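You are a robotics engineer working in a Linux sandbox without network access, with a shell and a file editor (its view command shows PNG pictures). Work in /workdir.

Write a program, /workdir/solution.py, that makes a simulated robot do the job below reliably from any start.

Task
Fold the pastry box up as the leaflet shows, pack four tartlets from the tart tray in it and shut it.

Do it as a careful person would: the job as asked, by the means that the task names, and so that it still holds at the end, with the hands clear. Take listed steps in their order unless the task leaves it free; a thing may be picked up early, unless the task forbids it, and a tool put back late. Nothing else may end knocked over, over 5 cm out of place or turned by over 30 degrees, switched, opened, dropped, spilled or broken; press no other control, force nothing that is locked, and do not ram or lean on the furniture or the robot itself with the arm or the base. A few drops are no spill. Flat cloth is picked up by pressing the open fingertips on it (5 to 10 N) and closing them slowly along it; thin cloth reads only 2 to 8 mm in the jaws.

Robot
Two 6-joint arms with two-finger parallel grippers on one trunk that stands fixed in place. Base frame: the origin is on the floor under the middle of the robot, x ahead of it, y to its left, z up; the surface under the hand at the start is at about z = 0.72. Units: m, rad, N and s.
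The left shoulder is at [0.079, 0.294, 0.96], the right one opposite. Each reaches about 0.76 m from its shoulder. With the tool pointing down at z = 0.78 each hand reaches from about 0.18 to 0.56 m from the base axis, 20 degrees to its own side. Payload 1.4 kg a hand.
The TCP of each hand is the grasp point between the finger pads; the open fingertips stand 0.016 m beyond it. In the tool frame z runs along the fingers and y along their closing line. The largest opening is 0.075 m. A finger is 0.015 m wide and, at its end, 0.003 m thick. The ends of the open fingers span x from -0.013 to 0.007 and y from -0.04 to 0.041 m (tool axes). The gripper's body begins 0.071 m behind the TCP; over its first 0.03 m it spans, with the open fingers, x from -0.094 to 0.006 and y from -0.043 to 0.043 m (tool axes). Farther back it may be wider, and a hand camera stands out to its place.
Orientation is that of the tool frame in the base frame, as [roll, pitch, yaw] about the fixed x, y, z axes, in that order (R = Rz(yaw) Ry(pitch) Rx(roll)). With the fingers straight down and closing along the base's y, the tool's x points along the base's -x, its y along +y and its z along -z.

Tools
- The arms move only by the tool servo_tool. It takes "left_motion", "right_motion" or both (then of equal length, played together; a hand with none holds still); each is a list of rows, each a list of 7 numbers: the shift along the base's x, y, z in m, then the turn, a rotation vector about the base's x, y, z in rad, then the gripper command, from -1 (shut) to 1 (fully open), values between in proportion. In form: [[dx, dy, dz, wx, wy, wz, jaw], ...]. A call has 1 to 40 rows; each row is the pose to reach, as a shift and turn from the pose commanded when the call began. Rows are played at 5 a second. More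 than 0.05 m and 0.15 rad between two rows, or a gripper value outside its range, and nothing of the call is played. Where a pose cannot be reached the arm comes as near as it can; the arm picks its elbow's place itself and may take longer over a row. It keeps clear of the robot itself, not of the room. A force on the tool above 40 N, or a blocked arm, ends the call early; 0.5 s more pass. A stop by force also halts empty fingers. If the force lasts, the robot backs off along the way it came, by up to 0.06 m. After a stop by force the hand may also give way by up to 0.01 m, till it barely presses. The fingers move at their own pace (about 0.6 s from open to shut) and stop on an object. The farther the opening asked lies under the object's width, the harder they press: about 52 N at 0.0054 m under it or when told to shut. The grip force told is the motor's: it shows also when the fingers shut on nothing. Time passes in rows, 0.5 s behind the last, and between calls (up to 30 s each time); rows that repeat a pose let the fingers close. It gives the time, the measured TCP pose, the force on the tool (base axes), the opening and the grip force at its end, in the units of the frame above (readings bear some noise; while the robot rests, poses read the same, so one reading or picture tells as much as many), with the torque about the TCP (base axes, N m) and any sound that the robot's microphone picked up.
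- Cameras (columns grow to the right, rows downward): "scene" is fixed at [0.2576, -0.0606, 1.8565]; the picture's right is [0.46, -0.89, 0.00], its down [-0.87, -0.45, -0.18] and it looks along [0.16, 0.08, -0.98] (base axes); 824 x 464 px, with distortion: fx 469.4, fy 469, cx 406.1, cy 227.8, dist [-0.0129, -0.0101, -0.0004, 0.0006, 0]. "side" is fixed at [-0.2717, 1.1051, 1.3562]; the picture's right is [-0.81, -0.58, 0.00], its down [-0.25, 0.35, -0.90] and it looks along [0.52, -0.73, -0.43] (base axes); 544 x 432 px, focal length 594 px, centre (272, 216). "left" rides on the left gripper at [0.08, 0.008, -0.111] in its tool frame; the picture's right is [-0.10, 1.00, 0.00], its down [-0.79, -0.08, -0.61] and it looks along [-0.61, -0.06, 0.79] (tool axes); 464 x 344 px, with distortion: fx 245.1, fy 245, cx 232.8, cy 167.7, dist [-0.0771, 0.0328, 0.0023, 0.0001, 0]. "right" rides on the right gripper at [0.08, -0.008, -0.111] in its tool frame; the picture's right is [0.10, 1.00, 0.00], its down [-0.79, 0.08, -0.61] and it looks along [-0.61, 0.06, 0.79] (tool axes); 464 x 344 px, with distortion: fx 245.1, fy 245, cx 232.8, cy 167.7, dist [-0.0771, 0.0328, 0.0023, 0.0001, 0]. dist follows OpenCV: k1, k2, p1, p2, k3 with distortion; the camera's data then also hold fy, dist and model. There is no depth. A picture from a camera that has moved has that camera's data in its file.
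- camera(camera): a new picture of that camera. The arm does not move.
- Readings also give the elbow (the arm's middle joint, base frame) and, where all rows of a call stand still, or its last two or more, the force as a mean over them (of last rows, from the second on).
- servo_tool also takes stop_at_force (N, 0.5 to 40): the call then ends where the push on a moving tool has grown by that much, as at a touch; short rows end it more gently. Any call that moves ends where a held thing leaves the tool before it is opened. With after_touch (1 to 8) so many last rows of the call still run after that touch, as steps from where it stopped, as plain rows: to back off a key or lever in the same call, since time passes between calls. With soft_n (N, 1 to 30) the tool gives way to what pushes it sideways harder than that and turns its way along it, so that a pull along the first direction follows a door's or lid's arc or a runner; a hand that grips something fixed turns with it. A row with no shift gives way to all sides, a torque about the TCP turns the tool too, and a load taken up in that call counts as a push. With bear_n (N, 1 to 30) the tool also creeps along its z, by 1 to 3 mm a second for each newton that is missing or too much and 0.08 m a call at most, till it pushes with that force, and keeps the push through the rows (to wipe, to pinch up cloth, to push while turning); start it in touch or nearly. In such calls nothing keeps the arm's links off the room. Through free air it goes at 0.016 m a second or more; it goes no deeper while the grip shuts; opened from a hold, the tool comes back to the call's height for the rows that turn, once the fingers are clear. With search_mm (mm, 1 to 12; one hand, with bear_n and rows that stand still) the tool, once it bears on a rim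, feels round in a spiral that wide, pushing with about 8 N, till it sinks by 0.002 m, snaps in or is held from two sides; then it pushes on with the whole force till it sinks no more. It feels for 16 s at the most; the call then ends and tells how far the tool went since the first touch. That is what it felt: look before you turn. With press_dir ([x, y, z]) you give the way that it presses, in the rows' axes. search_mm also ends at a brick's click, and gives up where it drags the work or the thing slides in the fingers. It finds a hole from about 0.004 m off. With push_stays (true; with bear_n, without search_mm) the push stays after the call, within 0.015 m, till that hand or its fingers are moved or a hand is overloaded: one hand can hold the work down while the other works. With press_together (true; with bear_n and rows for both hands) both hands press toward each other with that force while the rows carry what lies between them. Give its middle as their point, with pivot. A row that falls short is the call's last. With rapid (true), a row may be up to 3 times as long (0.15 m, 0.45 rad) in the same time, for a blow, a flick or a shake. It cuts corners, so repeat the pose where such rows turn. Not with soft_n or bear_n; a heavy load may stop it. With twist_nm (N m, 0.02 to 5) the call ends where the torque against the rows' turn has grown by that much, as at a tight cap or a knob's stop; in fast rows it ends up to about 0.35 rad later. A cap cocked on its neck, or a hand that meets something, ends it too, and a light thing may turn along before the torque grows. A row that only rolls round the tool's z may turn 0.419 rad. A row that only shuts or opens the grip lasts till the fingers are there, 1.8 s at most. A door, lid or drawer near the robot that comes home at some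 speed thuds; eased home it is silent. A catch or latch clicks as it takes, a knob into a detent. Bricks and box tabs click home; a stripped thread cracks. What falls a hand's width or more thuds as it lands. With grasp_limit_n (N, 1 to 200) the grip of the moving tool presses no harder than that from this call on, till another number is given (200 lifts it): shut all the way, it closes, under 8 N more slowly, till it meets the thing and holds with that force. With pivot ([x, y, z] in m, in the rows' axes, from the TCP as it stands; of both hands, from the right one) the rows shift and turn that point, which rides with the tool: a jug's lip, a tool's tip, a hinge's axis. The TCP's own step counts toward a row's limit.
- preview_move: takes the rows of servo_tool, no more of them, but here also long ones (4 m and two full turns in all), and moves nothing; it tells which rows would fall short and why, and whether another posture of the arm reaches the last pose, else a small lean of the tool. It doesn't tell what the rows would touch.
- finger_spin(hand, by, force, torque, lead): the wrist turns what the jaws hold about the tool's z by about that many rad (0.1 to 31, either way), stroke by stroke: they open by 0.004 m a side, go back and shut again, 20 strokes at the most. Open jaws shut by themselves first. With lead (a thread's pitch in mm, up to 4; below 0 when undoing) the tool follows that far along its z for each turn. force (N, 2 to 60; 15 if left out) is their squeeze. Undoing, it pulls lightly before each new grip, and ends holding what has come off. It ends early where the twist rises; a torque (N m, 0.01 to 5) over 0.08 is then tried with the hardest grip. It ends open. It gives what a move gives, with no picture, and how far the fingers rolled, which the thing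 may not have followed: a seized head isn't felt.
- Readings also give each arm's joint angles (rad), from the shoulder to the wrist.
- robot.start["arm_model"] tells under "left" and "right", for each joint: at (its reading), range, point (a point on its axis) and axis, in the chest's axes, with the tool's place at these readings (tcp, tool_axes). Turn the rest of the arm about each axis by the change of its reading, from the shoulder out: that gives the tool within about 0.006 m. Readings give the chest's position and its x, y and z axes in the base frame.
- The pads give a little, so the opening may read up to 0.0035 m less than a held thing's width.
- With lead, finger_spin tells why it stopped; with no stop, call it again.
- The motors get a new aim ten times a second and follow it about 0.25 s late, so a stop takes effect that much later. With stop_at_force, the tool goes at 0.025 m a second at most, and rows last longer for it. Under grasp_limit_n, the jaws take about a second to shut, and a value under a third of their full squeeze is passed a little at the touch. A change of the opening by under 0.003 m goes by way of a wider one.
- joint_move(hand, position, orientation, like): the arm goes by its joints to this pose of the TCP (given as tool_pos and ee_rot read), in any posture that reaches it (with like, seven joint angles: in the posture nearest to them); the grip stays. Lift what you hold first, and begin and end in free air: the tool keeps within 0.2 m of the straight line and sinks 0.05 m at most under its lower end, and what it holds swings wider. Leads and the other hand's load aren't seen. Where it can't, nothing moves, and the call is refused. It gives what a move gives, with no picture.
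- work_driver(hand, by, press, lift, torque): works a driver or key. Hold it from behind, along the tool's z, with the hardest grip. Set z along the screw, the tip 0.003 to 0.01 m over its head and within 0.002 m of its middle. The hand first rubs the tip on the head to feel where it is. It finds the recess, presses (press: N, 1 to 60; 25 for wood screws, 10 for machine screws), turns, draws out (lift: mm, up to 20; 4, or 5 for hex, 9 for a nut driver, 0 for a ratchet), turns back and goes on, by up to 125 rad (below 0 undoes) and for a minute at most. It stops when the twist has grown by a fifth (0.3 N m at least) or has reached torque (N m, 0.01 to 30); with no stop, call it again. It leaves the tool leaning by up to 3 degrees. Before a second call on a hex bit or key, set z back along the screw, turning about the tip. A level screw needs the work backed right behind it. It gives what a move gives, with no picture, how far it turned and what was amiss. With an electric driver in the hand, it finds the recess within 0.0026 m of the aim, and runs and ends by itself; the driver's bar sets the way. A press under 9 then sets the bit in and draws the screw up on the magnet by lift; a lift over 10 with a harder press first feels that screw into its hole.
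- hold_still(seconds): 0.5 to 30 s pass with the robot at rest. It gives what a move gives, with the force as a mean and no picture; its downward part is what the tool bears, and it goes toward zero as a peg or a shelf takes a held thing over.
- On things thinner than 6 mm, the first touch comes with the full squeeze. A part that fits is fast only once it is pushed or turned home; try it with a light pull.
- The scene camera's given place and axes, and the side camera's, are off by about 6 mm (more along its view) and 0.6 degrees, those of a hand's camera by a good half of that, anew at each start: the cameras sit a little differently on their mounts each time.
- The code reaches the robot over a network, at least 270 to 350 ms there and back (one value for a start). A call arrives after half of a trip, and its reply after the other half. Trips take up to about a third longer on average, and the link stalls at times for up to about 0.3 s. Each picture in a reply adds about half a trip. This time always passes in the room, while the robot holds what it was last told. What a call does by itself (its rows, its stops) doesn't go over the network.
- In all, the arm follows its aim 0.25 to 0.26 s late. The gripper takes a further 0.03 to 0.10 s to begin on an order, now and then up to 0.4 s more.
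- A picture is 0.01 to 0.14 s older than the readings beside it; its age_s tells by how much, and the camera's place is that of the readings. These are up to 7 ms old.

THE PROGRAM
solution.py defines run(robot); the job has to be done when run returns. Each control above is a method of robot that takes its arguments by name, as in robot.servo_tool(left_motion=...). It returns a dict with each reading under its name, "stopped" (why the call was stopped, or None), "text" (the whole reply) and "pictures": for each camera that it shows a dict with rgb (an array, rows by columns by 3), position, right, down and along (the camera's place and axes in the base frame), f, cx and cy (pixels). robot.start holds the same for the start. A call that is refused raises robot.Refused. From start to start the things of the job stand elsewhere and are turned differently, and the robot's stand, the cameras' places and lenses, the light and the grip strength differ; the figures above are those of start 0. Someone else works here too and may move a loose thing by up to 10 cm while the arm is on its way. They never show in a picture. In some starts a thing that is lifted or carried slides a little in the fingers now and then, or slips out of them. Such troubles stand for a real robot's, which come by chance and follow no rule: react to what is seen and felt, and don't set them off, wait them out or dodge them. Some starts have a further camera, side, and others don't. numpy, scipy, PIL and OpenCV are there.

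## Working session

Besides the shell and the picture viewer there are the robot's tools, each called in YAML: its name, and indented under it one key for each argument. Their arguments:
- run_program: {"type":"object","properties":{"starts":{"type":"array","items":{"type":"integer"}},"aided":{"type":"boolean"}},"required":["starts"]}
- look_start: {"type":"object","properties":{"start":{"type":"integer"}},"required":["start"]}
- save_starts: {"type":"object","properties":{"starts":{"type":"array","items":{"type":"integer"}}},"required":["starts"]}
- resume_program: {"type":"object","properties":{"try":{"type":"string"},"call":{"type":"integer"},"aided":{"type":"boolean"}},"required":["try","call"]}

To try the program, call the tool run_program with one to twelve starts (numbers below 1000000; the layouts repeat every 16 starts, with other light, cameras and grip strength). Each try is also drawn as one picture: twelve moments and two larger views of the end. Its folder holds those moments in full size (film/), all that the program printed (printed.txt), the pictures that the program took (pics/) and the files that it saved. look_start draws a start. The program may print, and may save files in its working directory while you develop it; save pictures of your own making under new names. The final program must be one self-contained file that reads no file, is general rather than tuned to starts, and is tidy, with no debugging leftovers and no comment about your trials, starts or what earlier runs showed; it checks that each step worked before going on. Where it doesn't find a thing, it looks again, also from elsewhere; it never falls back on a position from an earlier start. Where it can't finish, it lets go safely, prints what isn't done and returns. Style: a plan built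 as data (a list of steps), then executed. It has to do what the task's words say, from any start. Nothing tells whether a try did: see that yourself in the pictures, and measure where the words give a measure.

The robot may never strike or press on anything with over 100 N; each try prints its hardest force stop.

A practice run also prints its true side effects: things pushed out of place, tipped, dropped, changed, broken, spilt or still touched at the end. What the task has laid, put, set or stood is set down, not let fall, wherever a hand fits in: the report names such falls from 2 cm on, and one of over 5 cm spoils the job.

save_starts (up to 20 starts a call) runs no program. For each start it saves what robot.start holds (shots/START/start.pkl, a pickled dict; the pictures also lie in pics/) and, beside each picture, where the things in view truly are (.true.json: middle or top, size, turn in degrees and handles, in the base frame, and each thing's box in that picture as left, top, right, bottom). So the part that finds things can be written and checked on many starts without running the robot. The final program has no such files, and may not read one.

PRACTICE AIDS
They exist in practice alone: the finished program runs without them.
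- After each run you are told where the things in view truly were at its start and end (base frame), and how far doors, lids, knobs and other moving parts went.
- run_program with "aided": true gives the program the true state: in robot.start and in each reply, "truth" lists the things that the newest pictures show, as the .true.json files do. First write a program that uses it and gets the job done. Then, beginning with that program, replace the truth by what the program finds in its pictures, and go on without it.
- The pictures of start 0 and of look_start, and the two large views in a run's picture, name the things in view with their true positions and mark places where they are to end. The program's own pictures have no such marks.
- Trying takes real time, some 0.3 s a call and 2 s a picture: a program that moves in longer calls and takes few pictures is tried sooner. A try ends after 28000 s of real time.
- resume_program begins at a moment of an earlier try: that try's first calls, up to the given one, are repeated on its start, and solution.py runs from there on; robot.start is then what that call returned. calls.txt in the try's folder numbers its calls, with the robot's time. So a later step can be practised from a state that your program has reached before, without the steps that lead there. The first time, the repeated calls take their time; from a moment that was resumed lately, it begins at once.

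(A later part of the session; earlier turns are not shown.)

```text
truly, at the start (base frame, m): pastry box middle [0.329, 0.148, 0.721], turned -15.0 degrees; tartlet middle [0.476, -0.146, 0.733], turned 22.0 degrees; pastry box inside top [0.329, 0.15, 0.723], turned -15.0 degrees; tartlet middle [0.315, -0.308, 0.733], turned -47.0 degrees; tartlet middle [0.365, -0.25, 0.733], turned -24.0 degrees; tartlet middle [0.426, -0.204, 0.733], turned -1.0 degrees; pastry box front wall middle [0.301, 0.047, 0.721], turned to -0.0 degrees (shut 90.0, open 0.0); pastry box wall top middle [0.296, 0.026, 0.721], turned to 0.0 degrees (shut 90.0, open 0.0); pastry box inner wall middle [0.29, 0.005, 0.721], turned to 0.0 degrees (shut 90.0, open 0.0); pastry box left front ear middle [0.205, 0.072, 0.721], turned to 0.0 degrees (shut 90.0, open 0.0); tart tray middle [0.396, -0.227, 0.724], turned -47.0 degrees; pastry box right front ear middle [0.398, 0.02, 0.721], turned to 0.0 degrees (shut 90.0, open 0.0); pastry box left side middle [0.232, 0.175, 0.721], turned to 0.0 degrees (shut 90.0, open 0.0); pastry box right side middle [0.426, 0.122, 0.721], turned to 0.0 degrees (shut 90.0, open 0.0); pastry box back wall middle [0.357, 0.25, 0.721], turned to -0.0 degrees (shut 90.0, open 0.0); pastry box left back ear middle [0.26, 0.275, 0.721], turned to 0.0 degrees (shut 90.0, open 0.0)
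truly, at the end (base frame, m): pastry box middle [0.397, 0.16, 0.721], turned -13.0 degrees; tartlet middle [0.476, -0.146, 0.733], turned 22.0 degrees; pastry box inside top [0.398, 0.162, 0.723], turned -13.0 degrees; tartlet middle [0.315, -0.308, 0.733], turned -47.0 degrees; tartlet middle [0.365, -0.25, 0.733], turned -24.0 degrees; tartlet middle [0.426, -0.204, 0.733], turned -1.0 degrees; pump valve middle [0.22, -0.557, 0.73], turned -90.0 degrees; seal ring middle [0.295, -0.557, 0.724], turned -90.0 degrees; pump barrel middle [0.38, -0.557, 0.755], turned -90.0 degrees; hopper lid middle [0.31, -0.457, 0.736], turned -90.0 degrees; seal ring middle [0.295, -0.632, 0.724], turned -90.0 degrees; pastry box left lid wing middle [0.354, 0.383, 0.722], turned to 0.3 degrees (shut 90.0, open 0.0); dishcloth middle [0.265, 0.702, 0.725]; piston middle [0.455, -0.557, 0.769], turned -90.0 degrees; pastry box lid flap middle [0.463, 0.454, 0.722], turned to 0.0 degrees (shut 90.0, open 0.0); piston middle [0.455, -0.632, 0.769], turned -90.0 degrees
truly, parts that move: pastry box front wall turns from 90 (shut) to 0 (open) degrees: -0 at the start, -0 to 94.8 on the way, 89.3 at the end; pastry box wall top turns from 90 (shut) to 0 (open) degrees: 0 at the start, 0 to 91.7 on the way, 79.8 at the end; pastry box inner wall turns from 90 (shut) to 0 (open) degrees: 0 at the start, -1.3 to 110.6 on the way, 99 at the end; pastry box left front ear turns from 90 (shut) to 0 (open) degrees: 0 at the start, -6.2 to 153.9 on the way, 89.4 at the end; pastry box right front ear turns from 90 (shut) to 0 (open) degrees: 0 at the start, -23.1 to 148.2 on the way, 89.4 at the end; pastry box left side turns from 90 (shut) to 0 (open) degrees: 0 at the start, -0.2 to 138.7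 on the way, 88.2 at the end; pastry box right side turns from 90 (shut) to 0 (open) degrees: 0 at the start, -0.3 to 145.9 on the way, 88.2 at the end; pastry box back wall turns from 90 (shut) to 0 (open) degrees: -0 at the start, -1.7 to 1.4 on the way, 0 at the end

start 72: the program ran to its end; ended at 781 s after 333 calls; force stops 0; side effects: none; picture: runs/104_start72/film.png
truly, at the start (base frame, m): pastry box middle [0.493, 0.166, 0.721], turned 14.0 degrees; tartlet middle [0.482, -0.107, 0.733], turned -77.0 degrees; pastry box inside top [0.492, 0.167, 0.723], turned 14.0 degrees; tartlet middle [0.632, -0.132, 0.733], turned -31.0 degrees; tartlet middle [0.406, -0.102, 0.733], turned -100.0 degrees; tartlet middle [0.556, -0.128, 0.733], turned -54.0 degrees; tart tray middle [0.519, -0.117, 0.724], turned -100.0 degrees; pastry box left front ear middle [0.42, 0.039, 0.721], turned to 0.0 degrees (shut 90.0, open 0.0); pastry box left side middle [0.395, 0.142, 0.721], turned to 0.0 degrees (shut 90.0, open 0.0); pastry box left back ear middle [0.371, 0.244, 0.721], turned to 0.0 degrees (shut 90.0, open 0.0); pastry box inner wall middle [0.527, 0.021, 0.721], turned to 0.0 degrees (shut 90.0, open 0.0); pastry box wall top middle [0.522, 0.042, 0.721], turned to 0.0 degrees (shut 90.0, open 0.0); hopper lid middle [0.46, -0.407, 0.736], turned -90.0 degrees; pastry box front wall middle [0.517, 0.063, 0.721], turned to -0.0 degrees (shut 90.0, open 0.0); pastry box back wall middle [0.468, 0.268, 0.721], turned to -0.0 degrees (shut 90.0, open 0.0); pastry box left lid wing middle [0.356, 0.347, 0.721], turned to 0.0 degrees (shut 90.0, open 0.0)
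truly, at the end (base frame, m): pastry box middle [0.386, 0.169, 0.721], turned -13.0 degrees; tartlet middle [0.482, -0.114, 0.733], turned -75.0 degrees; pastry box inside top [0.386, 0.171, 0.723], turned -13.0 degrees; tartlet middle [0.633, -0.134, 0.733], turned -28.0 degrees; tartlet middle [0.406, -0.111, 0.733], turned -98.0 degrees; tartlet middle [0.556, -0.132, 0.733], turned -52.0 degrees; pump valve middle [0.37, -0.507, 0.73], turned -90.0 degrees; pastry box left lid wing middle [0.343, 0.392, 0.722], turned to 0.2 degrees (shut 90.0, open 0.0); seal ring middle [0.445, -0.507, 0.724], turned -90.0 degrees; seal ring middle [0.445, -0.582, 0.724], turned -90.0 degrees; pastry box lid flap middle [0.452, 0.463, 0.722], turned to 0.0 degrees (shut 90.0, open 0.0); hopper lid middle [0.46, -0.407, 0.736], turned -90.0 degrees; pastry box lid middle [0.431, 0.37, 0.722], turned to -0.2 degrees (shut 90.0, open 0.0); push bar middle [0.352, -0.75, 0.732], turned -90.0 degrees; pump barrel middle [0.53, -0.507, 0.755], turned -90.0 degrees; pastry box left back ear middle [0.345, 0.267, 0.74], turned to 81.6 degrees (shut 90.0, open 0.0)
truly, parts that move: pastry box left front ear turns from 90 (shut) to 0 (open) degrees: 0 at the start, -2.3 to 117.8 on the way, 89.4 at the end; pastry box left side turns from 90 (shut) to 0 (open) degrees: 0 at the start, -1.1 to 136.1 on the way, 88.1 at the end; pastry box left back ear turns from 90 (shut) to 0 (open) degrees: 0 at the start, -2 to 157.1 on the way, 81.6 at the end; pastry box inner wall turns from 90 (shut) to 0 (open) degrees: 0 at the start, 0 to 110.3 on the way, 97.6 at the end; pastry box wall top turns from 90 (shut) to 0 (open) degrees: 0 at the start, -3.1 to 104.5 on the way, 81.1 at the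 end; pastry box front wall turns from 90 (shut) to 0 (open) degrees: -0 at the start, -0 to 96.3 on the way, 89.2 at the end; pastry box back wall turns from 90 (shut) to 0 (open) degrees: -0 at the start, -7.8 to 3.4 on the way, 0.1 at the end; pastry box left lid wing turns from 90 (shut) to 0 (open) degrees: 0 at the start, 0 to 0.3 on the way, 0.2 at the end

start 73: the program ran to its end; ended at 881 s after 405 calls; force stops 2, the hardest at 40 N; side effects: none; picture: runs/104_start73/film.png
truly, at the start (base frame, m): pastry box middle [0.423, 0.003, 0.721], turned 8.0 degrees; tartlet middle [0.617, -0.223, 0.733], turned 126.0 degrees; pastry box inside top [0.423, 0.005, 0.723], turned 8.0 degrees; tartlet middle [0.541, -0.232, 0.733], turned 149.0 degrees; tartlet middle [0.689, -0.198, 0.733], turned 103.0 degrees; tartlet middle [0.468, -0.257, 0.733], turned 172.0 degrees; pastry box left side middle [0.324, -0.01, 0.721], turned to 0.0 degrees (shut 90.0, open 0.0); pastry box left back ear middle [0.31, 0.094, 0.721], turned to 0.0 degrees (shut 90.0, open 0.0); pastry box left front ear middle [0.338, -0.115, 0.721], turned to 0.0 degrees (shut 90.0, open 0.0); pastry box back wall middle [0.409, 0.108, 0.721], turned to -0.0 degrees (shut 90.0, open 0.0); pastry box left lid wing middle [0.305, 0.197, 0.721], turned to 0.0 degrees (shut 90.0, open 0.0); pastry box inner wall middle [0.443, -0.144, 0.721], turned to 0.0 degrees (shut 90.0, open 0.0); pastry box front wall middle [0.437, -0.101, 0.721], turned to -0.0 degrees (shut 90.0, open 0.0); pastry box wall top middle [0.44, -0.123, 0.721], turned to 0.0 degrees (shut 90.0, open 0.0); pastry box lid middle [0.395, 0.207, 0.721], turned to 0.0 degrees (shut 90.0, open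 0.0); pastry box right side middle [0.522, 0.017, 0.721], turned to 0.0 degrees (shut 90.0, open 0.0)
truly, at the end (base frame, m): pastry box middle [0.394, 0.174, 0.723], turned -13.0 degrees; tartlet middle [0.617, -0.223, 0.733], turned 126.0 degrees; pastry box inside top [0.395, 0.176, 0.724], turned -13.0 degrees; tartlet middle [0.541, -0.232, 0.733], turned 149.0 degrees; tartlet middle [0.689, -0.198, 0.733], turned 103.0 degrees; tartlet middle [0.468, -0.257, 0.733], turned 172.0 degrees; pump valve middle [0.37, -0.607, 0.73], turned -90.0 degrees; pastry box left lid wing middle [0.351, 0.397, 0.722], turned to 0.3 degrees (shut 90.0, open 0.0); dishcloth middle [0.415, 0.652, 0.725]; hopper lid middle [0.46, -0.507, 0.736], turned -90.0 degrees; pastry box lid flap middle [0.461, 0.468, 0.722], turned to 0.0 degrees (shut 90.0, open 0.0); seal ring middle [0.445, -0.607, 0.724], turned -90.0 degrees; pastry box lid middle [0.44, 0.374, 0.721], turned to 3.6 degrees (shut 90.0, open 0.0); pastry box left back ear middle [0.349, 0.273, 0.747], turned to 80.0 degrees (shut 90.0, open 0.0); seal ring middle [0.445, -0.682, 0.724], turned -90.0 degrees; pump barrel middle [0.53, -0.607, 0.755], turned -90.0 degrees
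truly, parts that move: pastry box left side turns from 90 (shut) to 0 (open) degrees: 0 at the start, -0.2 to 134.6 on the way, 75.2 at the end; pastry box left back ear turns from 90 (shut) to 0 (open) degrees: 0 at the start, 0 to 153.6 on the way, 80 at the end; pastry box left front ear turns from 90 (shut) to 0 (open) degrees: 0 at the start, -1.6 to 148.8 on the way, 77 at the end; pastry box back wall turns from 90 (shut) to 0 (open) degrees: -0 at the start, -14.6 to 1.8 on the way, -4.3 at the end; pastry box left lid wing turns from 90 (shut) to 0 (open) degrees: 0 at the start, 0 to 0.5 on the way, 0.3 at the end; pastry box inner wall turns from 90 (shut) to 0 (open) degrees: 0 at the start, -2.4 to 8.2 on the way, 0.7 at the end; pastry box front wall turns from 90 (shut) to 0 (open) degrees: -0 at the start, -0 to 86.6 on the way, 33.6 at the end; pastry box wall top turns from 90 (shut) to 0 (open) degrees: 0 at the start, 0 to 117.1 on the way, 34.2 at the end
Could not roll the inner wall over the ears and lock it: the card is not in the fingers. Not done: roll the inner wall over the ears and lock it; raise the back wall; raise the lid; fold the right wing in; fold the left wing in; fold the lid's flap in; bring the box to the tray; pack four tartlets; shut the lid.

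start 77: the program ran to its end; ended at 675 s after 280 calls; force stops 1, the hardest at 40 N; side effects: none; picture: runs/104_start77/film.png
truly, at the start (base frame, m): pastry box middle [0.431, 0.116, 0.721], turned -174.0 degrees; tartlet middle [0.642, -0.248, 0.733], turned -40.0 degrees; pastry box inside top [0.431, 0.114, 0.723], turned -174.0 degrees; tartlet middle [0.49, -0.259, 0.733], turned -86.0 degrees; tartlet middle [0.717, -0.235, 0.733], turned -17.0 degrees; tartlet middle [0.566, -0.246, 0.733], turned -63.0 degrees; pastry box right side middle [0.332, 0.106, 0.721], turned to 0.0 degrees (shut 90.0, open 0.0); pastry box right back ear middle [0.342, 0.002, 0.721], turned to 0.0 degrees (shut 90.0, open 0.0); pastry box back wall middle [0.442, 0.011, 0.721], turned to -0.0 degrees (shut 90.0, open 0.0); pastry box right front ear middle [0.321, 0.211, 0.721], turned to 0.0 degrees (shut 90.0, open 0.0); pastry box right lid wing middle [0.362, -0.1, 0.721], turned to 0.0 degrees (shut 90.0, open 0.0); pastry box front wall middle [0.421, 0.221, 0.721], turned to -0.0 degrees (shut 90.0, open 0.0); pastry box wall top middle [0.418, 0.242, 0.721], turned to 0.0 degrees (shut 90.0, open 0.0); pastry box lid middle [0.452, -0.088, 0.721], turned to 0.0 degrees (shut 90.0, open 0.0); pastry box left side middle [0.531, 0.126, 0.721], turned to 0.0 degrees (shut 90.0, open 0.0); pastry box inner wall middle [0.416, 0.264, 0.721], turned to 0.0 degrees (shut 90.0, open 0.0)
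truly, at the end (base frame, m): pastry box middle [0.393, 0.17, 0.722], turned -14.0 degrees; tartlet middle [0.642, -0.248, 0.733], turned -40.0 degrees; pastry box inside top [0.394, 0.172, 0.723], turned -14.0 degrees; tartlet middle [0.49, -0.259, 0.733], turned -86.0 degrees; tartlet middle [0.717, -0.235, 0.733], turned -17.0 degrees; tartlet middle [0.566, -0.246, 0.733], turned -63.0 degrees; pump valve middle [0.32, -0.607, 0.73], turned -90.0 degrees; hopper lid middle [0.41, -0.507, 0.736], turned -90.0 degrees; seal ring middle [0.395, -0.607, 0.724], turned -90.0 degrees; pastry box left lid wing middle [0.357, 0.394, 0.722], turned to 0.3 degrees (shut 90.0, open 0.0); seal ring middle [0.395, -0.682, 0.724], turned -90.0 degrees; pump barrel middle [0.48, -0.607, 0.755], turned -90.0 degrees; pastry box lid flap middle [0.468, 0.461, 0.722], turned to 0.1 degrees (shut 90.0, open 0.0); pastry box lid middle [0.444, 0.369, 0.721], turned to 0.2 degrees (shut 90.0, open 0.0); pastry box left back ear middle [0.356, 0.269, 0.741], turned to 80.5 degrees (shut 90.0, open 0.0); piston middle [0.555, -0.607, 0.769], turned -90.0 degrees
truly, parts that move: pastry box right side turns from 90 (shut) to 0 (open) degrees: 0 at the start, -1.9 to 146.5 on the way, 88.9 at the end; pastry box right back ear turns from 90 (shut) to 0 (open) degrees: 0 at the start, -27.8 to 154.5 on the way, 79.5 at the end; pastry box back wall turns from 90 (shut) to 0 (open) degrees: -0 at the start, -16.5 to 1.4 on the way, -0.2 at the end; pastry box right front ear turns from 90 (shut) to 0 (open) degrees: 0 at the start, -24.6 to 150.3 on the way, 89.4 at the end; pastry box right lid wing turns from 90 (shut) to 0 (open) degrees: 0 at the start, 0 to 1.2 on the way, 1.2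 at the end; pastry box front wall turns from 90 (shut) to 0 (open) degrees: -0 at the start, -0 to 94.5 on the way, 89.2 at the end; pastry box wall top turns from 90 (shut) to 0 (open) degrees: 0 at the start, 0 to 103.4 on the way, 81.5 at the end; pastry box lid turns from 90 (shut) to 0 (open) degrees: 0 at the start, -0.4 to 1.1 on the way, 0.2 at the end

start 67: the program ran to its end; ended at 898 s after 402 calls; force stops 0; side effects: none; picture: runs/104_start67/film.png
truly, at the start (base frame, m): pastry box middle [0.447, 0.081, 0.721], turned 16.0 degrees; tartlet middle [0.523, -0.269, 0.733], turned -94.0 degrees; pastry box inside top [0.446, 0.083, 0.723], turned 16.0 degrees; tartlet middle [0.658, -0.338, 0.733], turned -48.0 degrees; tartlet middle [0.451, -0.241, 0.733], turned -117.0 degrees; tartlet middle [0.587, -0.31, 0.733], turned -71.0 degrees; pastry box left side middle [0.35, 0.054, 0.721], turned to 0.0 degrees (shut 90.0, open 0.0); pump valve middle [0.37, -0.607, 0.73], turned -90.0 degrees; pastry box left front ear middle [0.379, -0.048, 0.721], turned to 0.0 degrees (shut 90.0, open 0.0); pastry box left back ear middle [0.323, 0.155, 0.721], turned to 0.0 degrees (shut 90.0, open 0.0); seal ring middle [0.445, -0.607, 0.724], turned -90.0 degrees; pastry box front wall middle [0.475, -0.02, 0.721], turned to -0.0 degrees (shut 90.0, open 0.0); seal ring middle [0.445, -0.682, 0.724], turned -90.0 degrees; pastry box back wall middle [0.418, 0.182, 0.721], turned to -0.0 degrees (shut 90.0, open 0.0); pastry box wall top middle [0.481, -0.041, 0.721], turned to 0.0 degrees (shut 90.0, open 0.0); hopper lid middle [0.46, -0.507, 0.736], turned -90.0 degrees
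truly, at the end (base frame, m): pastry box middle [0.391, 0.17, 0.722], turned -13.0 degrees; tartlet middle [0.523, -0.269, 0.733], turned -94.0 degrees; pastry box inside top [0.391, 0.172, 0.723], turned -13.0 degrees; tartlet middle [0.658, -0.338, 0.733], turned -48.0 degrees; tartlet middle [0.451, -0.241, 0.733], turned -117.0 degrees; tartlet middle [0.587, -0.31, 0.733], turned -71.0 degrees; pastry box left lid wing middle [0.35, 0.393, 0.722], turned to 0.4 degrees (shut 90.0, open 0.0); pump valve middle [0.37, -0.607, 0.73], turned -90.0 degrees; dishcloth middle [0.415, 0.652, 0.725]; pastry box lid flap middle [0.46, 0.463, 0.722], turned to 0.1 degrees (shut 90.0, open 0.0); seal ring middle [0.445, -0.607, 0.724], turned -90.0 degrees; hopper lid middle [0.46, -0.507, 0.736], turned -90.0 degrees; pastry box lid middle [0.438, 0.37, 0.721], turned to 0.0 degrees (shut 90.0, open 0.0); pastry box left back ear middle [0.344, 0.27, 0.746], turned to 80.9 degrees (shut 90.0, open 0.0); seal ring middle [0.445, -0.682, 0.724], turned -90.0 degrees; pastry box back wall middle [0.415, 0.273, 0.722], turned to -0.0 degrees (shut 90.0, open 0.0)
truly, parts that move: pastry box left side turns from 90 (shut) to 0 (open) degrees: 0 at the start, -0.6 to 138.3 on the way, 68.4 at the end; pastry box left front ear turns from 90 (shut) to 0 (open) degrees: 0 at the start, -5.6 to 170 on the way, 97.4 at the end; pastry box left back ear turns from 90 (shut) to 0 (open) degrees: 0 at the start, -6.1 to 155.4 on the way, 80.9 at the end; pastry box front wall turns from 90 (shut) to 0 (open) degrees: -0 at the start, -0 to 104.7 on the way, 60.8 at the end; pastry box back wall turns from 90 (shut) to 0 (open) degrees: -0 at the start, -3.7 to 1.6 on the way, -0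 at the end; pastry box wall top turns from 90 (shut) to 0 (open) degrees: 0 at the start, 0 to 139.9 on the way, 84 at the end; pastry box lid flap turns from 90 (shut) to 0 (open) degrees: 0 at the start, 0 to 0.2 on the way, 0.1 at the end; pastry box left lid wing turns from 90 (shut) to 0 (open) degrees: 0 at the start, 0 to 0.6 on the way, 0.4 at the end
Could not roll the inner wall over the ears and lock it: the tabs did not click. Not done: roll the inner wall over the ears and lock it; raise the back wall; raise the lid; fold the right wing in; fold the left wing in; fold the lid's flap in; bring the box to the tray; pack four tartlets; shut the lid.

start 68: the program ran to its end; ended at 644 s after 282 calls; force stops 0; side effects: none; picture: runs/104_start68/film.png
truly, at the start (base frame, m): pastry box middle [0.38, 0.09, 0.721], turned 29.0 degrees; tartlet middle [0.57, -0.16, 0.733], turned 99.0 degrees; pastry box inside top [0.379, 0.092, 0.723], turned 29.0 degrees; tartlet middle [0.496, -0.181, 0.733], turned 122.0 degrees; tartlet middle [0.42, -0.185, 0.733], turned 145.0 degrees; tartlet middle [0.346, -0.205, 0.733], turned 168.0 degrees; pastry box left side middle [0.293, 0.041, 0.721], turned to 0.0 degrees (shut 90.0, open 0.0); pastry box back wall middle [0.328, 0.182, 0.721], turned to -0.0 degrees (shut 90.0, open 0.0); pastry box left back ear middle [0.242, 0.133, 0.721], turned to 0.0 degrees (shut 90.0, open 0.0); tart tray middle [0.458, -0.183, 0.724], turned 99.0 degrees; pastry box right side middle [0.467, 0.139, 0.721], turned to 0.0 degrees (shut 90.0, open 0.0); pastry box front wall middle [0.431, -0.001, 0.721], turned to -0.0 degrees (shut 90.0, open 0.0); pastry box right back ear middle [0.416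, 0.23, 0.721], turned to 0.0 degrees (shut 90.0, open 0.0); pastry box left front ear middle [0.345, -0.051, 0.721], turned to 0.0 degrees (shut 90.0, open 0.0); pastry box lid middle [0.279, 0.27, 0.721], turned to 0.0 degrees (shut 90.0, open 0.0); pastry box left lid wing middle [0.199, 0.227, 0.721], turned to 0.0 degrees (shut 90.0, open 0.0)
truly, at the end (base frame, m): pastry box middle [0.394, 0.161, 0.722], turned -16.0 degrees; tartlet middle [0.57, -0.16, 0.733], turned 99.0 degrees; pastry box inside top [0.394, 0.163, 0.723], turned -16.0 degrees; tartlet middle [0.496, -0.181, 0.733], turned 122.0 degrees; tartlet middle [0.42, -0.185, 0.733], turned 145.0 degrees; tartlet middle [0.346, -0.205, 0.733], turned 168.0 degrees; pump valve middle [0.27, -0.507, 0.73], turned -90.0 degrees; seal ring middle [0.345, -0.507, 0.724], turned -90.0 degrees; seal ring middle [0.345, -0.582, 0.724], turned -90.0 degrees; pastry box left lid wing middle [0.362, 0.386, 0.722], turned to 0.5 degrees (shut 90.0, open 0.0); pump barrel middle [0.43, -0.507, 0.755], turned -90.0 degrees; hopper lid middle [0.36, -0.407, 0.736], turned -90.0 degrees; pastry box lid flap middle [0.475, 0.451, 0.722], turned to 0.4 degrees (shut 90.0, open 0.0); push bar middle [0.252, -0.75, 0.732], turned -90.0 degrees; pastry box lid middle [0.449, 0.359, 0.722], turned to 0.1 degrees (shut 90.0, open 0.0); dishcloth middle [0.315, 0.752, 0.725]
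truly, parts that move: pastry box left side turns from 90 (shut) to 0 (open) degrees: 0 at the start, -1.1 to 139.6 on the way, 88.1 at the end; pastry box back wall turns from 90 (shut) to 0 (open) degrees: -0 at the start, -8.7 to 1 on the way, -0.1 at the end; pastry box left back ear turns from 90 (shut) to 0 (open) degrees: 0 at the start, -9.3 to 156 on the way, 80.2 at the end; pastry box right side turns from 90 (shut) to 0 (open) degrees: 0 at the start, -0.3 to 146 on the way, 88.1 at the end; pastry box front wall turns from 90 (shut) to 0 (open) degrees: -0 at the start, -0 to 97.7 on the way, 89.2 at the end; pastry box right back ear turns from 90 (shut) to 0 (open) degrees: 0 at the start, -26.8 to 157.6 on the way, 81.1 at the end; pastry box left front ear turns from 90 (shut) to 0 (open) degrees: 0 at the start, -7.3 to 144.1 on the way, 89.4 at the end; pastry box lid turns from 90 (shut) to 0 (open) degrees: 0 at the start, -0.2 to 11.5 on the way, 0.1 at the end

start 71: the program ran to its end; ended at 574 s after 240 calls; force stops 0; side effects: none; picture: runs/104_start71/film.png
truly, at the start (base frame, m): pastry box middle [0.352, -0.018, 0.721], turned -15.0 degrees; tartlet middle [0.374, -0.299, 0.733], turned 121.0 degrees; pastry box inside top [0.352, -0.016, 0.723], turned -15.0 degrees; tartlet middle [0.521, -0.337, 0.733], turned 75.0 degrees; tartlet middle [0.299, -0.287, 0.733], turned 144.0 degrees; tartlet middle [0.446, -0.326, 0.733], turned 98.0 degrees; pastry box left side middle [0.255, 0.008, 0.721], turned to 0.0 degrees (shut 90.0, open 0.0); pastry box left back ear middle [0.283, 0.109, 0.721], turned to 0.0 degrees (shut 90.0, open 0.0); pastry box left front ear middle [0.227, -0.094, 0.721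], turned to 0.0 degrees (shut 90.0, open 0.0); pastry box back wall middle [0.379, 0.084, 0.721], turned to -0.0 degrees (shut 90.0, open 0.0); pastry box front wall middle [0.324, -0.12, 0.721], turned to -0.0 degrees (shut 90.0, open 0.0); tart tray middle [0.41, -0.312, 0.724], turned 75.0 degrees; pastry box wall top middle [0.318, -0.141, 0.721], turned to 0.0 degrees (shut 90.0, open 0.0); pastry box inner wall middle [0.313, -0.161, 0.721], turned to 0.0 degrees (shut 90.0, open 0.0); pastry box right side middle [0.448, -0.044, 0.721], turned to 0.0 degrees (shut 90.0, open 0.0); hopper lid middle [0.36, -0.507, 0.736], turned -90.0 degrees
truly, at the end (base frame, m): pastry box middle [0.387, 0.179, 0.721], turned -12.0 degrees; tartlet middle [0.374, -0.299, 0.733], turned 121.0 degrees; pastry box inside top [0.388, 0.18, 0.723], turned -12.0 degrees; tartlet middle [0.521, -0.337, 0.733], turned 75.0 degrees; tartlet middle [0.299, -0.287, 0.733], turned 144.0 degrees; tartlet middle [0.446, -0.326, 0.733], turned 98.0 degrees; pump valve middle [0.27, -0.607, 0.73], turned -90.0 degrees; hopper lid middle [0.36, -0.507, 0.736], turned -90.0 degrees; dishcloth middle [0.315, 0.652, 0.725]; seal ring middle [0.345, -0.607, 0.724], turned -90.0 degrees; pastry box left lid wing middle [0.343, 0.401, 0.722], turned to 0.3 degrees (shut 90.0, open 0.0); pump barrel middle [0.43, -0.607, 0.755], turned -90.0 degrees; seal ring middle [0.345, -0.682, 0.724], turned -90.0 degrees; pastry box lid flap middle [0.451, 0.473, 0.722], turned to 0.1 degrees (shut 90.0, open 0.0); pastry box lid middle [0.431, 0.379, 0.722], turned to -0.1 degrees (shut 90.0, open 0.0); pastry box left back ear middle [0.346, 0.276, 0.741], turned to 80.1 degrees (shut 90.0, open 0.0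)
truly, parts that move: pastry box left side turns from 90 (shut) to 0 (open) degrees: 0 at the start, -0.2 to 140.3 on the way, 88 at the end; pastry box left back ear turns from 90 (shut) to 0 (open) degrees: 0 at the start, -11.3 to 155.1 on the way, 80.1 at the end; pastry box left front ear turns from 90 (shut) to 0 (open) degrees: 0 at the start, -8.8 to 143.4 on the way, 89.5 at the end; pastry box back wall turns from 90 (shut) to 0 (open) degrees: -0 at the start, -2.6 to 0.3 on the way, 0.1 at the end; pastry box front wall turns from 90 (shut) to 0 (open) degrees: -0 at the start, -0 to 92.5 on the way, 89.2 at the end; pastry box wall top turns from 90 (shut) to 0 (open) degrees: 0 at the start, 0 to 112.6 on the way, 81.5 at the end; pastry box inner wall turns from 90 (shut) to 0 (open) degrees: 0 at the start, -3 to 107.6 on the way, 97.3 at the end; pastry box right side turns from 90 (shut) to 0 (open) degrees: 0 at the start, -0.2 to 146.7 on the way, 88.2 at the end

start 74: the program ran to its end; ended at 590 s after 247 calls; force stops 0; side effects: none; picture: runs/104_start74/film.png
truly, at the start (base frame, m): pastry box middle [0.467, 0.17, 0.721], turned -21.0 degrees; tartlet middle [0.509, -0.157, 0.733], turned -117.0 degrees; pastry box inside top [0.468, 0.171, 0.723], turned -21.0 degrees; tartlet middle [0.454, -0.104, 0.733], turned -140.0 degrees; tartlet middle [0.607, -0.273, 0.733], turned -71.0 degrees; tartlet middle [0.552, -0.22, 0.733], turned -94.0 degrees; pastry box left front ear middle [0.336, 0.106, 0.721], turned to 0.0 degrees (shut 90.0, open 0.0); pastry box left side middle [0.374, 0.205, 0.721], turned to 0.0 degrees (shut 90.0, open 0.0); pastry box front wall middle [0.43, 0.071, 0.721],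 turned to -0.0 degrees (shut 90.0, open 0.0); pastry box wall top middle [0.422, 0.051, 0.721], turned to 0.0 degrees (shut 90.0, open 0.0); pastry box inner wall middle [0.414, 0.031, 0.721], turned to 0.0 degrees (shut 90.0, open 0.0); pastry box right front ear middle [0.523, 0.035, 0.721], turned to 0.0 degrees (shut 90.0, open 0.0); pastry box left back ear middle [0.411, 0.303, 0.721], turned to 0.0 degrees (shut 90.0, open 0.0); pastry box right side middle [0.561, 0.134, 0.721], turned to 0.0 degrees (shut 90.0, open 0.0); pastry box back wall middle [0.505, 0.268, 0.721], turned to -0.0 degrees (shut 90.0, open 0.0); tart tray middle [0.531, -0.189, 0.724], turned -140.0 degrees
truly, at the end (base frame, m): pastry box middle [0.4, 0.165, 0.721], turned -14.0 degrees; tartlet middle [0.51, -0.16, 0.733], turned -117.0 degrees; pastry box inside top [0.4, 0.166, 0.723], turned -14.0 degrees; tartlet middle [0.454, -0.107, 0.733], turned -140.0 degrees; tartlet middle [0.608, -0.276, 0.733], turned -71.0 degrees; tartlet middle [0.553, -0.223, 0.733], turned -94.0 degrees; pump valve middle [0.37, -0.507, 0.73], turned -90.0 degrees; pastry box left lid wing middle [0.364, 0.389, 0.722], turned to 0.2 degrees (shut 90.0, open 0.0); seal ring middle [0.445, -0.507, 0.724], turned -90.0 degrees; seal ring middle [0.445, -0.582, 0.724], turned -90.0 degrees; pastry box lid flap middle [0.475, 0.456, 0.722], turned to 0.0 degrees (shut 90.0, open 0.0); hopper lid middle [0.46, -0.407, 0.736], turned -90.0 degrees; push bar middle [0.352, -0.75, 0.732], turned -90.0 degrees; pastry box lid middle [0.451, 0.363, 0.722], turned to -0.3 degrees (shut 90.0, open 0.0); pump barrel middle [0.53, -0.507, 0.755], turned -90.0 degrees; pastry box left back ear middle [0.362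, 0.264, 0.74], turned to 81.1 degrees (shut 90.0, open 0.0)
truly, parts that move: pastry box left front ear turns from 90 (shut) to 0 (open) degrees: 0 at the start, -3.7 to 149 on the way, 89.4 at the end; pastry box left side turns from 90 (shut) to 0 (open) degrees: 0 at the start, -0.8 to 137 on the way, 88.1 at the end; pastry box front wall turns from 90 (shut) to 0 (open) degrees: -0 at the start, -0 to 94.7 on the way, 89.2 at the end; pastry box wall top turns from 90 (shut) to 0 (open) degrees: 0 at the start, 0 to 108.3 on the way, 81.4 at the end; pastry box inner wall turns from 90 (shut) to 0 (open) degrees: 0 at the start, 0 to 109.3 on the way, 97.4 at the end; pastry box right front ear turns from 90 (shut) to 0 (open) degrees: 0 at the start, -25.8 to 148.3 on the way, 89.4 at the end; pastry box left back ear turns from 90 (shut) to 0 (open) degrees: 0 at the start, -3.6 to 158.3 on the way, 81.1 at the end; pastry box right side turns from 90 (shut) to 0 (open) degrees: 0 at the start, 0 to 146.9 on the way, 89.4 at the end

start 79: the program ran to its end; ended at 650 s after 272 calls; force stops 1, the hardest at 40 N; side effects: none; picture: runs/104_start79/film.png
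truly, at the start (base frame, m): pastry box middle [0.449, 0.165, 0.721], turned -23.0 degrees; tartlet middle [0.537, -0.273, 0.733], turned -54.0 degrees; pastry box inside top [0.45, 0.166, 0.723], turned -23.0 degrees; tartlet middle [0.464, -0.252, 0.733], turned -77.0 degrees; tartlet middle [0.387, -0.247, 0.733], turned -100.0 degrees; tartlet middle [0.613, -0.278, 0.733], turned -31.0 degrees; pastry box left front ear middle [0.316, 0.105, 0.721], turned to 0.0 degrees (shut 90.0, open 0.0); pump valve middle [0.37, -0.607, 0.73], turned -90.0 degrees; pastry box inner wall middle [0.392, 0.027, 0.721], turned to 0.0 degrees (shut 90.0, open 0.0); pastry box wall top middle [0.4, 0.047, 0.721], turned to 0.0 degrees (shut 90.0, open 0.0); pastry box front wall middle [0.409, 0.067, 0.721], turned to -0.0 degrees (shut 90.0, open 0.0); seal ring middle [0.445, -0.607, 0.724], turned -90.0 degrees; pastry box left side middle [0.357, 0.203, 0.721], turned to 0.0 degrees (shut 90.0, open 0.0); seal ring middle [0.445, -0.682, 0.724], turned -90.0 degrees; hopper lid middle [0.46, -0.507, 0.736], turned -90.0 degrees; pastry box right front ear middle [0.501, 0.028, 0.721], turned to 0.0 degrees (shut 90.0, open 0.0)
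truly, at the end (base frame, m): pastry box middle [0.391, 0.158, 0.721], turned -15.0 degrees; tartlet middle [0.537, -0.273, 0.733], turned -54.0 degrees; pastry box inside top [0.391, 0.16, 0.723], turned -15.0 degrees; tartlet middle [0.464, -0.252, 0.733], turned -77.0 degrees; tartlet middle [0.387, -0.247, 0.733], turned -100.0 degrees; tartlet middle [0.613, -0.278, 0.733], turned -31.0 degrees; pump valve middle [0.37, -0.607, 0.73], turned -90.0 degrees; pastry box left lid wing middle [0.356, 0.382, 0.722], turned to 0.4 degrees (shut 90.0, open 0.0); hopper lid middle [0.46, -0.507, 0.736], turned -90.0 degrees; pastry box lid flap middle [0.467, 0.449, 0.722], turned to 0.0 degrees (shut 90.0, open 0.0); seal ring middle [0.445, -0.607, 0.724], turned -90.0 degrees; pastry box lid middle [0.443, 0.357, 0.722], turned to -0.2 degrees (shut 90.0, open 0.0); seal ring middle [0.445, -0.682, 0.724], turned -90.0 degrees; pastry box left back ear middle [0.354, 0.259, 0.74], turned to 77.4 degrees (shut 90.0, open 0.0); pump barrel middle [0.53, -0.607, 0.755], turned -90.0 degrees; pastry box back wall middle [0.418, 0.26, 0.722], turned to 0.2 degrees (shut 90.0, open 0.0)
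truly, parts that move: pastry box left front ear turns from 90 (shut) to 0 (open) degrees: 0 at the start, -4.3 to 149.1 on the way, 89.4 at the end; pastry box inner wall turns from 90 (shut) to 0 (open) degrees: 0 at the start, 0 to 111 on the way, 96.8 at the end; pastry box wall top turns from 90 (shut) to 0 (open) degrees: 0 at the start, 0 to 98.2 on the way, 82 at the end; pastry box front wall turns from 90 (shut) to 0 (open) degrees: -0 at the start, -0 to 95.7 on the way, 89.2 at the end; pastry box left side turns from 90 (shut) to 0 (open) degrees: 0 at the start, -0.7 to 137.5 on the way, 88.2 at the end; pastry box right front ear turns from 90 (shut) to 0 (open) degrees: 0 at the start, -23.5 to 150.9 on the way, 89.4 at the end; pastry box left lid wing turns from 90 (shut) to 0 (open) degrees: 0 at the start, 0 to 0.5 on the way, 0.4 at the end; pastry box left back ear turns from 90 (shut) to 0 (open) degrees: 0 at the start, -4.4 to 151.2 on the way, 77.4 at the end
```

```bash
cd /workdir; grep '!!' runs/104_start*/all.txt | cut -c6-140; cat > lk.sh <<'E'
#!/bin/bash
# lk.sh RUN STARTS [N] [SKIP]: lock log
for s in ${2//,/ }; do echo "--- $s"; awk '/== step 12/{f=1} f{print}' runs/$1_start$s/all.txt | sed -E 's/\| box [-0-9]+ [-0-9]+ [-0-9]+ y[-0-9]+ t[0-9]+//; s/ (RBE|LBE|BW|LID|RW|LW|TUCK)-?[0-9]+//g; s/\| r [-0-9.]+ [-0-9.]+ [-0-9.]+//; s/ +/ /g' | tail -n +${4:-1} | head -${3:-20} | cut -c1-150; done
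E
./lk.sh 104 73 75
```

```text
104_start64/all.txt:  !! 226 stopped in row 3 (right hand): the held thing left the tool; the commanded pose is now the
104_start64/all.txt:  !! 235 roll the inner wall over the ears and lock it failed: the tabs did not click
104_start64/all.txt:  !! 294 roll the inner wall over the ears and lock it failed: the tabs did not click
104_start64/all.txt:  !! 341 roll the inner wall over the ears and lock it failed: the tabs did not click
104_start64/all.txt:  !! 379 heard: click, click
104_start64/all.txt:  !! 380 stopped in row 2 (right hand): the force on the tool passed its limit at 40 N (the reading
104_start65/all.txt:  !! tray moved 2 -9
104_start65/all.txt:  !! 267 heard: click, click
104_start66/all.txt:  !! tray moved -1 -7
104_start66/all.txt:  !! 235 heard: click, click
104_start67/all.txt:  !! 252 roll the inner wall over the ears and lock it failed: the tabs did not click
104_start67/all.txt:  !! 301 roll the inner wall over the ears and lock it failed: the tabs did not click
104_start67/all.txt:  !! 350 stopped in row 4 (right hand): the arm was blocked (hand on something outside); the comman
104_start67/all.txt:  !! 353 roll the inner wall over the ears and lock it failed: the tabs did not click
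104_start67/all.txt:  !! 399 roll the inner wall over the ears and lock it failed: the tabs did not click
104_start68/all.txt:  !! 245 roll the inner wall over the ears and lock it failed: the tabs did not click
104_start68/all.txt:  !! 276 heard: click, click
104_start69/all.txt:  !! reach left hand out of reach, approached as far as the arm can: row 4 (row 4: the arm would meet the robot's b
104_start69/all.txt:  !! 238 stopped in row 4 (right hand): the force on the tool passed its limit at 40 N (the reading
104_start69/all.txt:  !! 246 heard: click, click
104_start71/all.txt:  !! 229 stopped in row 4 (right hand): the held thing left the tool; the commanded pose is now the
104_start71/all.txt:  !! 233 heard: click, click
104_start72/all.txt:  !! reach left hand out of reach, approached as far as the arm can: row 1 (row 1: the arm can't take that pose fro
104_start72/all.txt:  !! 105 stopped in row 3 (left hand): the held thing left the tool; the commanded pose is now the 
104_start72/all.txt:  !! 266 stopped in row 3 (right hand): the held thing left the tool; the commanded pose is now the
104_start72/all.txt:  !! 272 roll the inner wall over the ears and lock it failed: the tabs did not click
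104_start72/all.txt:  !! 321 stopped in row 3 (right hand): the held thing left the tool; the commanded pose is now the
104_start72/all.txt:  !! 327 heard: click, click
104_start73/all.txt:  !! 60 raise the right side failed: the box is not where it was
104_start73/all.txt:  !! 288 roll the inner wall over the ears and lock it failed: the tabs did not click
104_start73/all.txt:  !! 315 stopped in row 1 (right hand): the force on the tool passed its limit at 40 N (the reading
104_start73/all.txt:  !! 335 roll the inner wall over the ears and lock it failed: the tabs did not click
104_start73/all.txt:  !! 361 stopped in row 8 (right hand): the force on the tool passed its limit at 40 N (the reading
104_start73/all.txt:  !! 386 stopped in row 3 (right hand): the held thing left the tool; the commanded pose is now the
104_start73/all.txt:  !! 390 roll the inner wall over the ears and lock it failed: the tabs did not click
104_start73/all.txt:  !! 404 roll the inner wall over the ears and lock it failed: the card is not in the fingers
104_start74/all.txt:  !! 236 stopped in row 4 (right hand): the held thing left the tool; the commanded pose is now the
104_start74/all.txt:  !! 241 heard: click, click
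104_start77/all.txt:  !! 133 set the right side upright failed: the fold did not stay
104_start77/all.txt:  !! 273 heard: click, click
104_start77/all.txt:  !! 274 stopped in row 3 (right hand): the force on the tool passed its limit at 40 N (the reading
104_start79/all.txt:  !! 265 heard: click, click
104_start79/all.txt:  !! 266 stopped in row 2 (right hand): the force on the tool passed its limit at 40 N (the reading
--- 73
== step 12 tip_over ['FW'] call 250 t590 RS80 LS78 RFE80 LFE77 FW34 
choose left 125 20 0 -15 1 slack 4
252 see 0.58 RBE=90~5 RS80 LS78 RFE80 LFE77 FW34 
254 around | l 0.6 -121.1 22.8 F -0 0 0 w30.0 RS80 LS78 RFE80 LFE77 FW34 
255 clamped | l 1.3 -118.5 25.7 F -2 2 2 w2.4 g56 RS80 LS78 RFE80 LFE77 FW36 WT10 IW6 
256 half | l 0.1 -122.1 5.2 F -1 -2 10 w2.4 g56 RS80 LS78 RFE80 LFE77 FW2 WT81 IW6 
257 turned | l -0.2 -118.4 4.4 F -2 1 11 w2.0 g56 RS80 LS78 RFE80 LFE77 FW2 WT117 IW7 
258 held | l -0.2 -118.4 4.4 F -2 1 12 w2.3 g56 RS80 LS78 RFE80 LFE77 FW2 WT117 IW8 
259 back | l 0.1 -116.5 15.5 F -3 1 -0 w2.3 g56 RS80 LS78 RFE80 LFE77 FW15 WT79 IW3 
261 see 0.86 RBE=90~5 FW=13~4 WT=66~9 IW=10~10 RS80 LS78 RFE80 LFE77 FW16 WT68 IW1 
choose left 193 30 -75 slack 20
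263 see 0.79 RBE=90~5 IW=10~9 RS80 LS78 RFE80 LFE77 FW16 WT68 IW1 
264 pinned | l -1.6 40.4 -2.1 F 1 -0 25 w0.0 g39 RS80 LS78 RFE80 LFE77 FW16 WT68 
choose right 180 20 slack 13
266 see 0.62 RBE=91~4 IW=12~8 RS80 LS78 RFE80 LFE77 FW16 WT68 IW1 
270 aim -128 4 has 3 -125 8 F -1 -5 8 w62.3 RS80 LS78 RFE80 LFE76 FW16 WT68 IW1 
274 aim -110 20 has -1 -110 19 F 1 -0 -3 w62.4 RS80 LS78 RFE80 LFE76 FW39 WT68 IW1 
278 aim -91 31 has -1 -97 15 F -1 -5 -1 w62.8 g3 RS80 LS78 RFE80 LFE77 FW48 WT68 IW1 
282 aim -87 29 has 1 -91 13 F -2 -13 3 w62.3 RS80 LS78 RFE80 LFE77 FW32 WT68 IW1 
286 aim -87 29 has 1 -89 15 F -2 -11 1 w38.6 g55 RS80 LS78 RFE80 LFE77 FW24 WT72 IW4 
288 see 0.78 RBE=91~4 FW=21~3 WT=62~9 IW=10~10 RS80 LS77 RFE80 LFE77 FW22 WT68 IW1 
 !! 288 roll the inner wall over the ears and lock it failed: the tabs did not click
292 found 0.90 scene 389 178 -12 
choose left 0 slack 37
294 see 0.77 RBE=90~4 IW=11~6 RS80 LS77 RFE80 LFE77 FW22 WT68 IW1 
choose left 125 0 0 -15 1 slack 4
296 see 0.89 RBE=89~4 RS80 LS77 RFE80 LFE77 FW22 WT68 IW1 
300 around | l 0.4 -121.1 18.8 F 0 -1 -0 w30.2 RS80 LS77 RFE80 LFE77 FW22 WT68 IW1 
301 clamped | l 0.9 -123.7 12.6 F -3 2 3 w2.2 g56 RS80 LS77 RFE80 LFE77 FW13 WT75 
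302 half | l 0.5 -121.7 7.6 F 1 -2 10 w2.2 g56 RS80 LS77 RFE80 LFE77 FW7 WT95 IW5 
303 turned | l 0.1 -120.6 11.6 F -1 2 14 w2.2 g56 RS80 LS77 RFE80 LFE77 FW14 WT104 IW8 
304 held | l 0.5 -120.8 11.7 F -2 1 15 w2.2 g56 RS80 LS77 RFE80 LFE77 FW14 WT104 IW8 
305 back | l -0.1 -118.7 17.1 F 2 0 -1 w2.2 g56 RS80 LS77 RFE80 LFE77 FW18 WT78 IW2 
307 see 0.93 RBE=89~4 FW=16~3 WT=67~9 IW=7~10 RS80 LS77 RFE80 LFE77 FW18 WT68 IW1 
choose left 192 30 -76 slack 20
309 see 0.74 RS80 LS77 RFE80 LFE77 FW18 WT68 IW1 
310 pinned | l -1.2 38.0 -0.9 F 1 1 26 w0.1 g40 RS80 LS77 RFE80 LFE77 FW18 WT68 
choose right 180 20 slack 8
312 see 0.58 IW=12~7 RS80 LS77 RFE80 LFE77 FW18 WT68 IW1 
 !! 315 stopped in row 1 (right hand): the force on the tool passed its limit at 40 N (the reading
317 aim -127 4 has 2 -124 8 F 1 -2 3 w62.0 RS80 LS77 RFE80 LFE77 FW18 WT68 IW1 
321 aim -109 21 has -2 -110 19 F 1 -0 -2 w62.3 RS80 LS77 RFE80 LFE77 FW42 WT68 IW1 
325 aim -91 31 has -0 -96 12 F -1 -5 -1 w62.5 g3 RS80 LS77 RFE80 LFE77 FW48 WT68 IW1 
329 aim -87 29 has 3 -90 13 F 0 -10 1 w62.2 RS80 LS77 RFE80 LFE77 FW32 WT68 IW1 
333 aim -87 29 has 3 -88 15 F 0 -7 -1 w38.7 g54 RS80 LS77 RFE80 LFE77 FW24 WT72 IW4 
335 see 0.88 FW=24~3 WT=60~9 IW=11~9 RS80 LS76 RFE81 LFE77 FW23 WT68 IW1 
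 !! 335 roll the inner wall over the ears and lock it failed: the tabs did not click
339 found 0.91 scene 391 184 -11 
choose left 0 slack 37
341 see 0.85 IW=12~6 RS80 LS76 RFE81 LFE77 FW23 WT68 IW1 
choose left 125 0 0 -15 1 slack 4
343 see 0.90 RS80 LS76 RFE81 LFE77 FW23 WT68 IW1 
347 around | l -0.5 -121.5 20.1 F 2 -1 -2 w30.6 RS80 LS76 RFE81 LFE77 FW23 WT68 IW1 
348 clamped | l 3.0 -122.6 16.5 F -0 -1 2 w2.2 g56 RS80 LS76 RFE81 LFE77 FW16 WT73 
349 half | l 0.1 -120.2 7.0 F 3 0 6 w2.2 g56 RS80 LS76 RFE81 LFE77 FW2 WT103 IW2 
350 turned | l -0.2 -118.8 6.8 F 1 0 8 w2.2 g56 RS80 LS76 RFE81 LFE77 FW3 WT117 IW5 
351 held | l 0.3 -118.0 6.5 F 1 1 9 w2.0 g56 RS80 LS76 RFE81 LFE77 FW3 WT117 IW5 
352 back | l -0.2 -118.7 21.3 F -1 1 0 w2.2 g56 RS80 LS76 RFE81 LFE77 FW18 WT76 IW3 
355 see 0.95 FW=15~3 WT=67~9 IW=10~10 RS80 LS76 RFE81 LFE77 FW18 WT69 IW1 
choose left 194 30 -73 slack 20
357 see 0.82 IW=11~9 RS80 LS76 RFE81 LFE77 FW18 IW1 
358 pinned | l 1.5 46.5 -1.7 F -1 -0 29 w0.0 g39 RS80 LS76 RFE81 LFE77 FW18 WT69 
choose right 180 10 slack 6
360 see 0.66 IW=13~8 RS80 LS76 RFE81 LFE77 FW18 WT69 IW1 
 !! 361 stopped in row 8 (right hand): the force on the tool passed its limit at 40 N (the reading
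365 aim -127 4 has 2 -123 6 F 2 0 3 w61.7 RS80 LS76 RFE81 LFE77 FW18 WT69 IW1 
369 aim -109 21 has -1 -111 20 F 0 0 -2 w61.9 RS80 LS76 RFE81 LFE77 FW43 WT69 IW1 
373 aim -91 31 has -0 -97 13 F -2 -7 0 w62.3 g3 RS80 LS76 RFE81 LFE77 FW48 WT69 IW1 
377 aim -87 29 has 2 -91 10 F 1 -12 1 w62.0 RS80 LS76 RFE81 LFE77 FW35 WT69 IW1 
381 aim -87 29 has 2 -89 11 F -1 -10 -0 w33.1 g4 RS80 LS76 RFE81 LFE77 FW29 WT49 IW-2 
385 aim -90 29 has 0 -93 11 F 0 -3 0 w33.3 g4 RS80 LS76 RFE81 LFE77 FW52 WT52 IW-2 
 !! 386 stopped in row 3 (right hand): the held thing left the tool; the commanded pose is now the
387 rolled has 1 -99 9 F 1 0 -0 w33.1 RS80 LS76 RFE81 LFE77 FW29 WT56 IW-1 
388 squeezed F -1 -3 4 w2.2 g34 RS80 LS75 RFE89 LFE88 FW87 WT4 IW-2 
390 see 0.73 FW=70~5 WT=52~13 IW=0~15 RS80 LS75 RFE81 LFE77 FW52 WT36 
```

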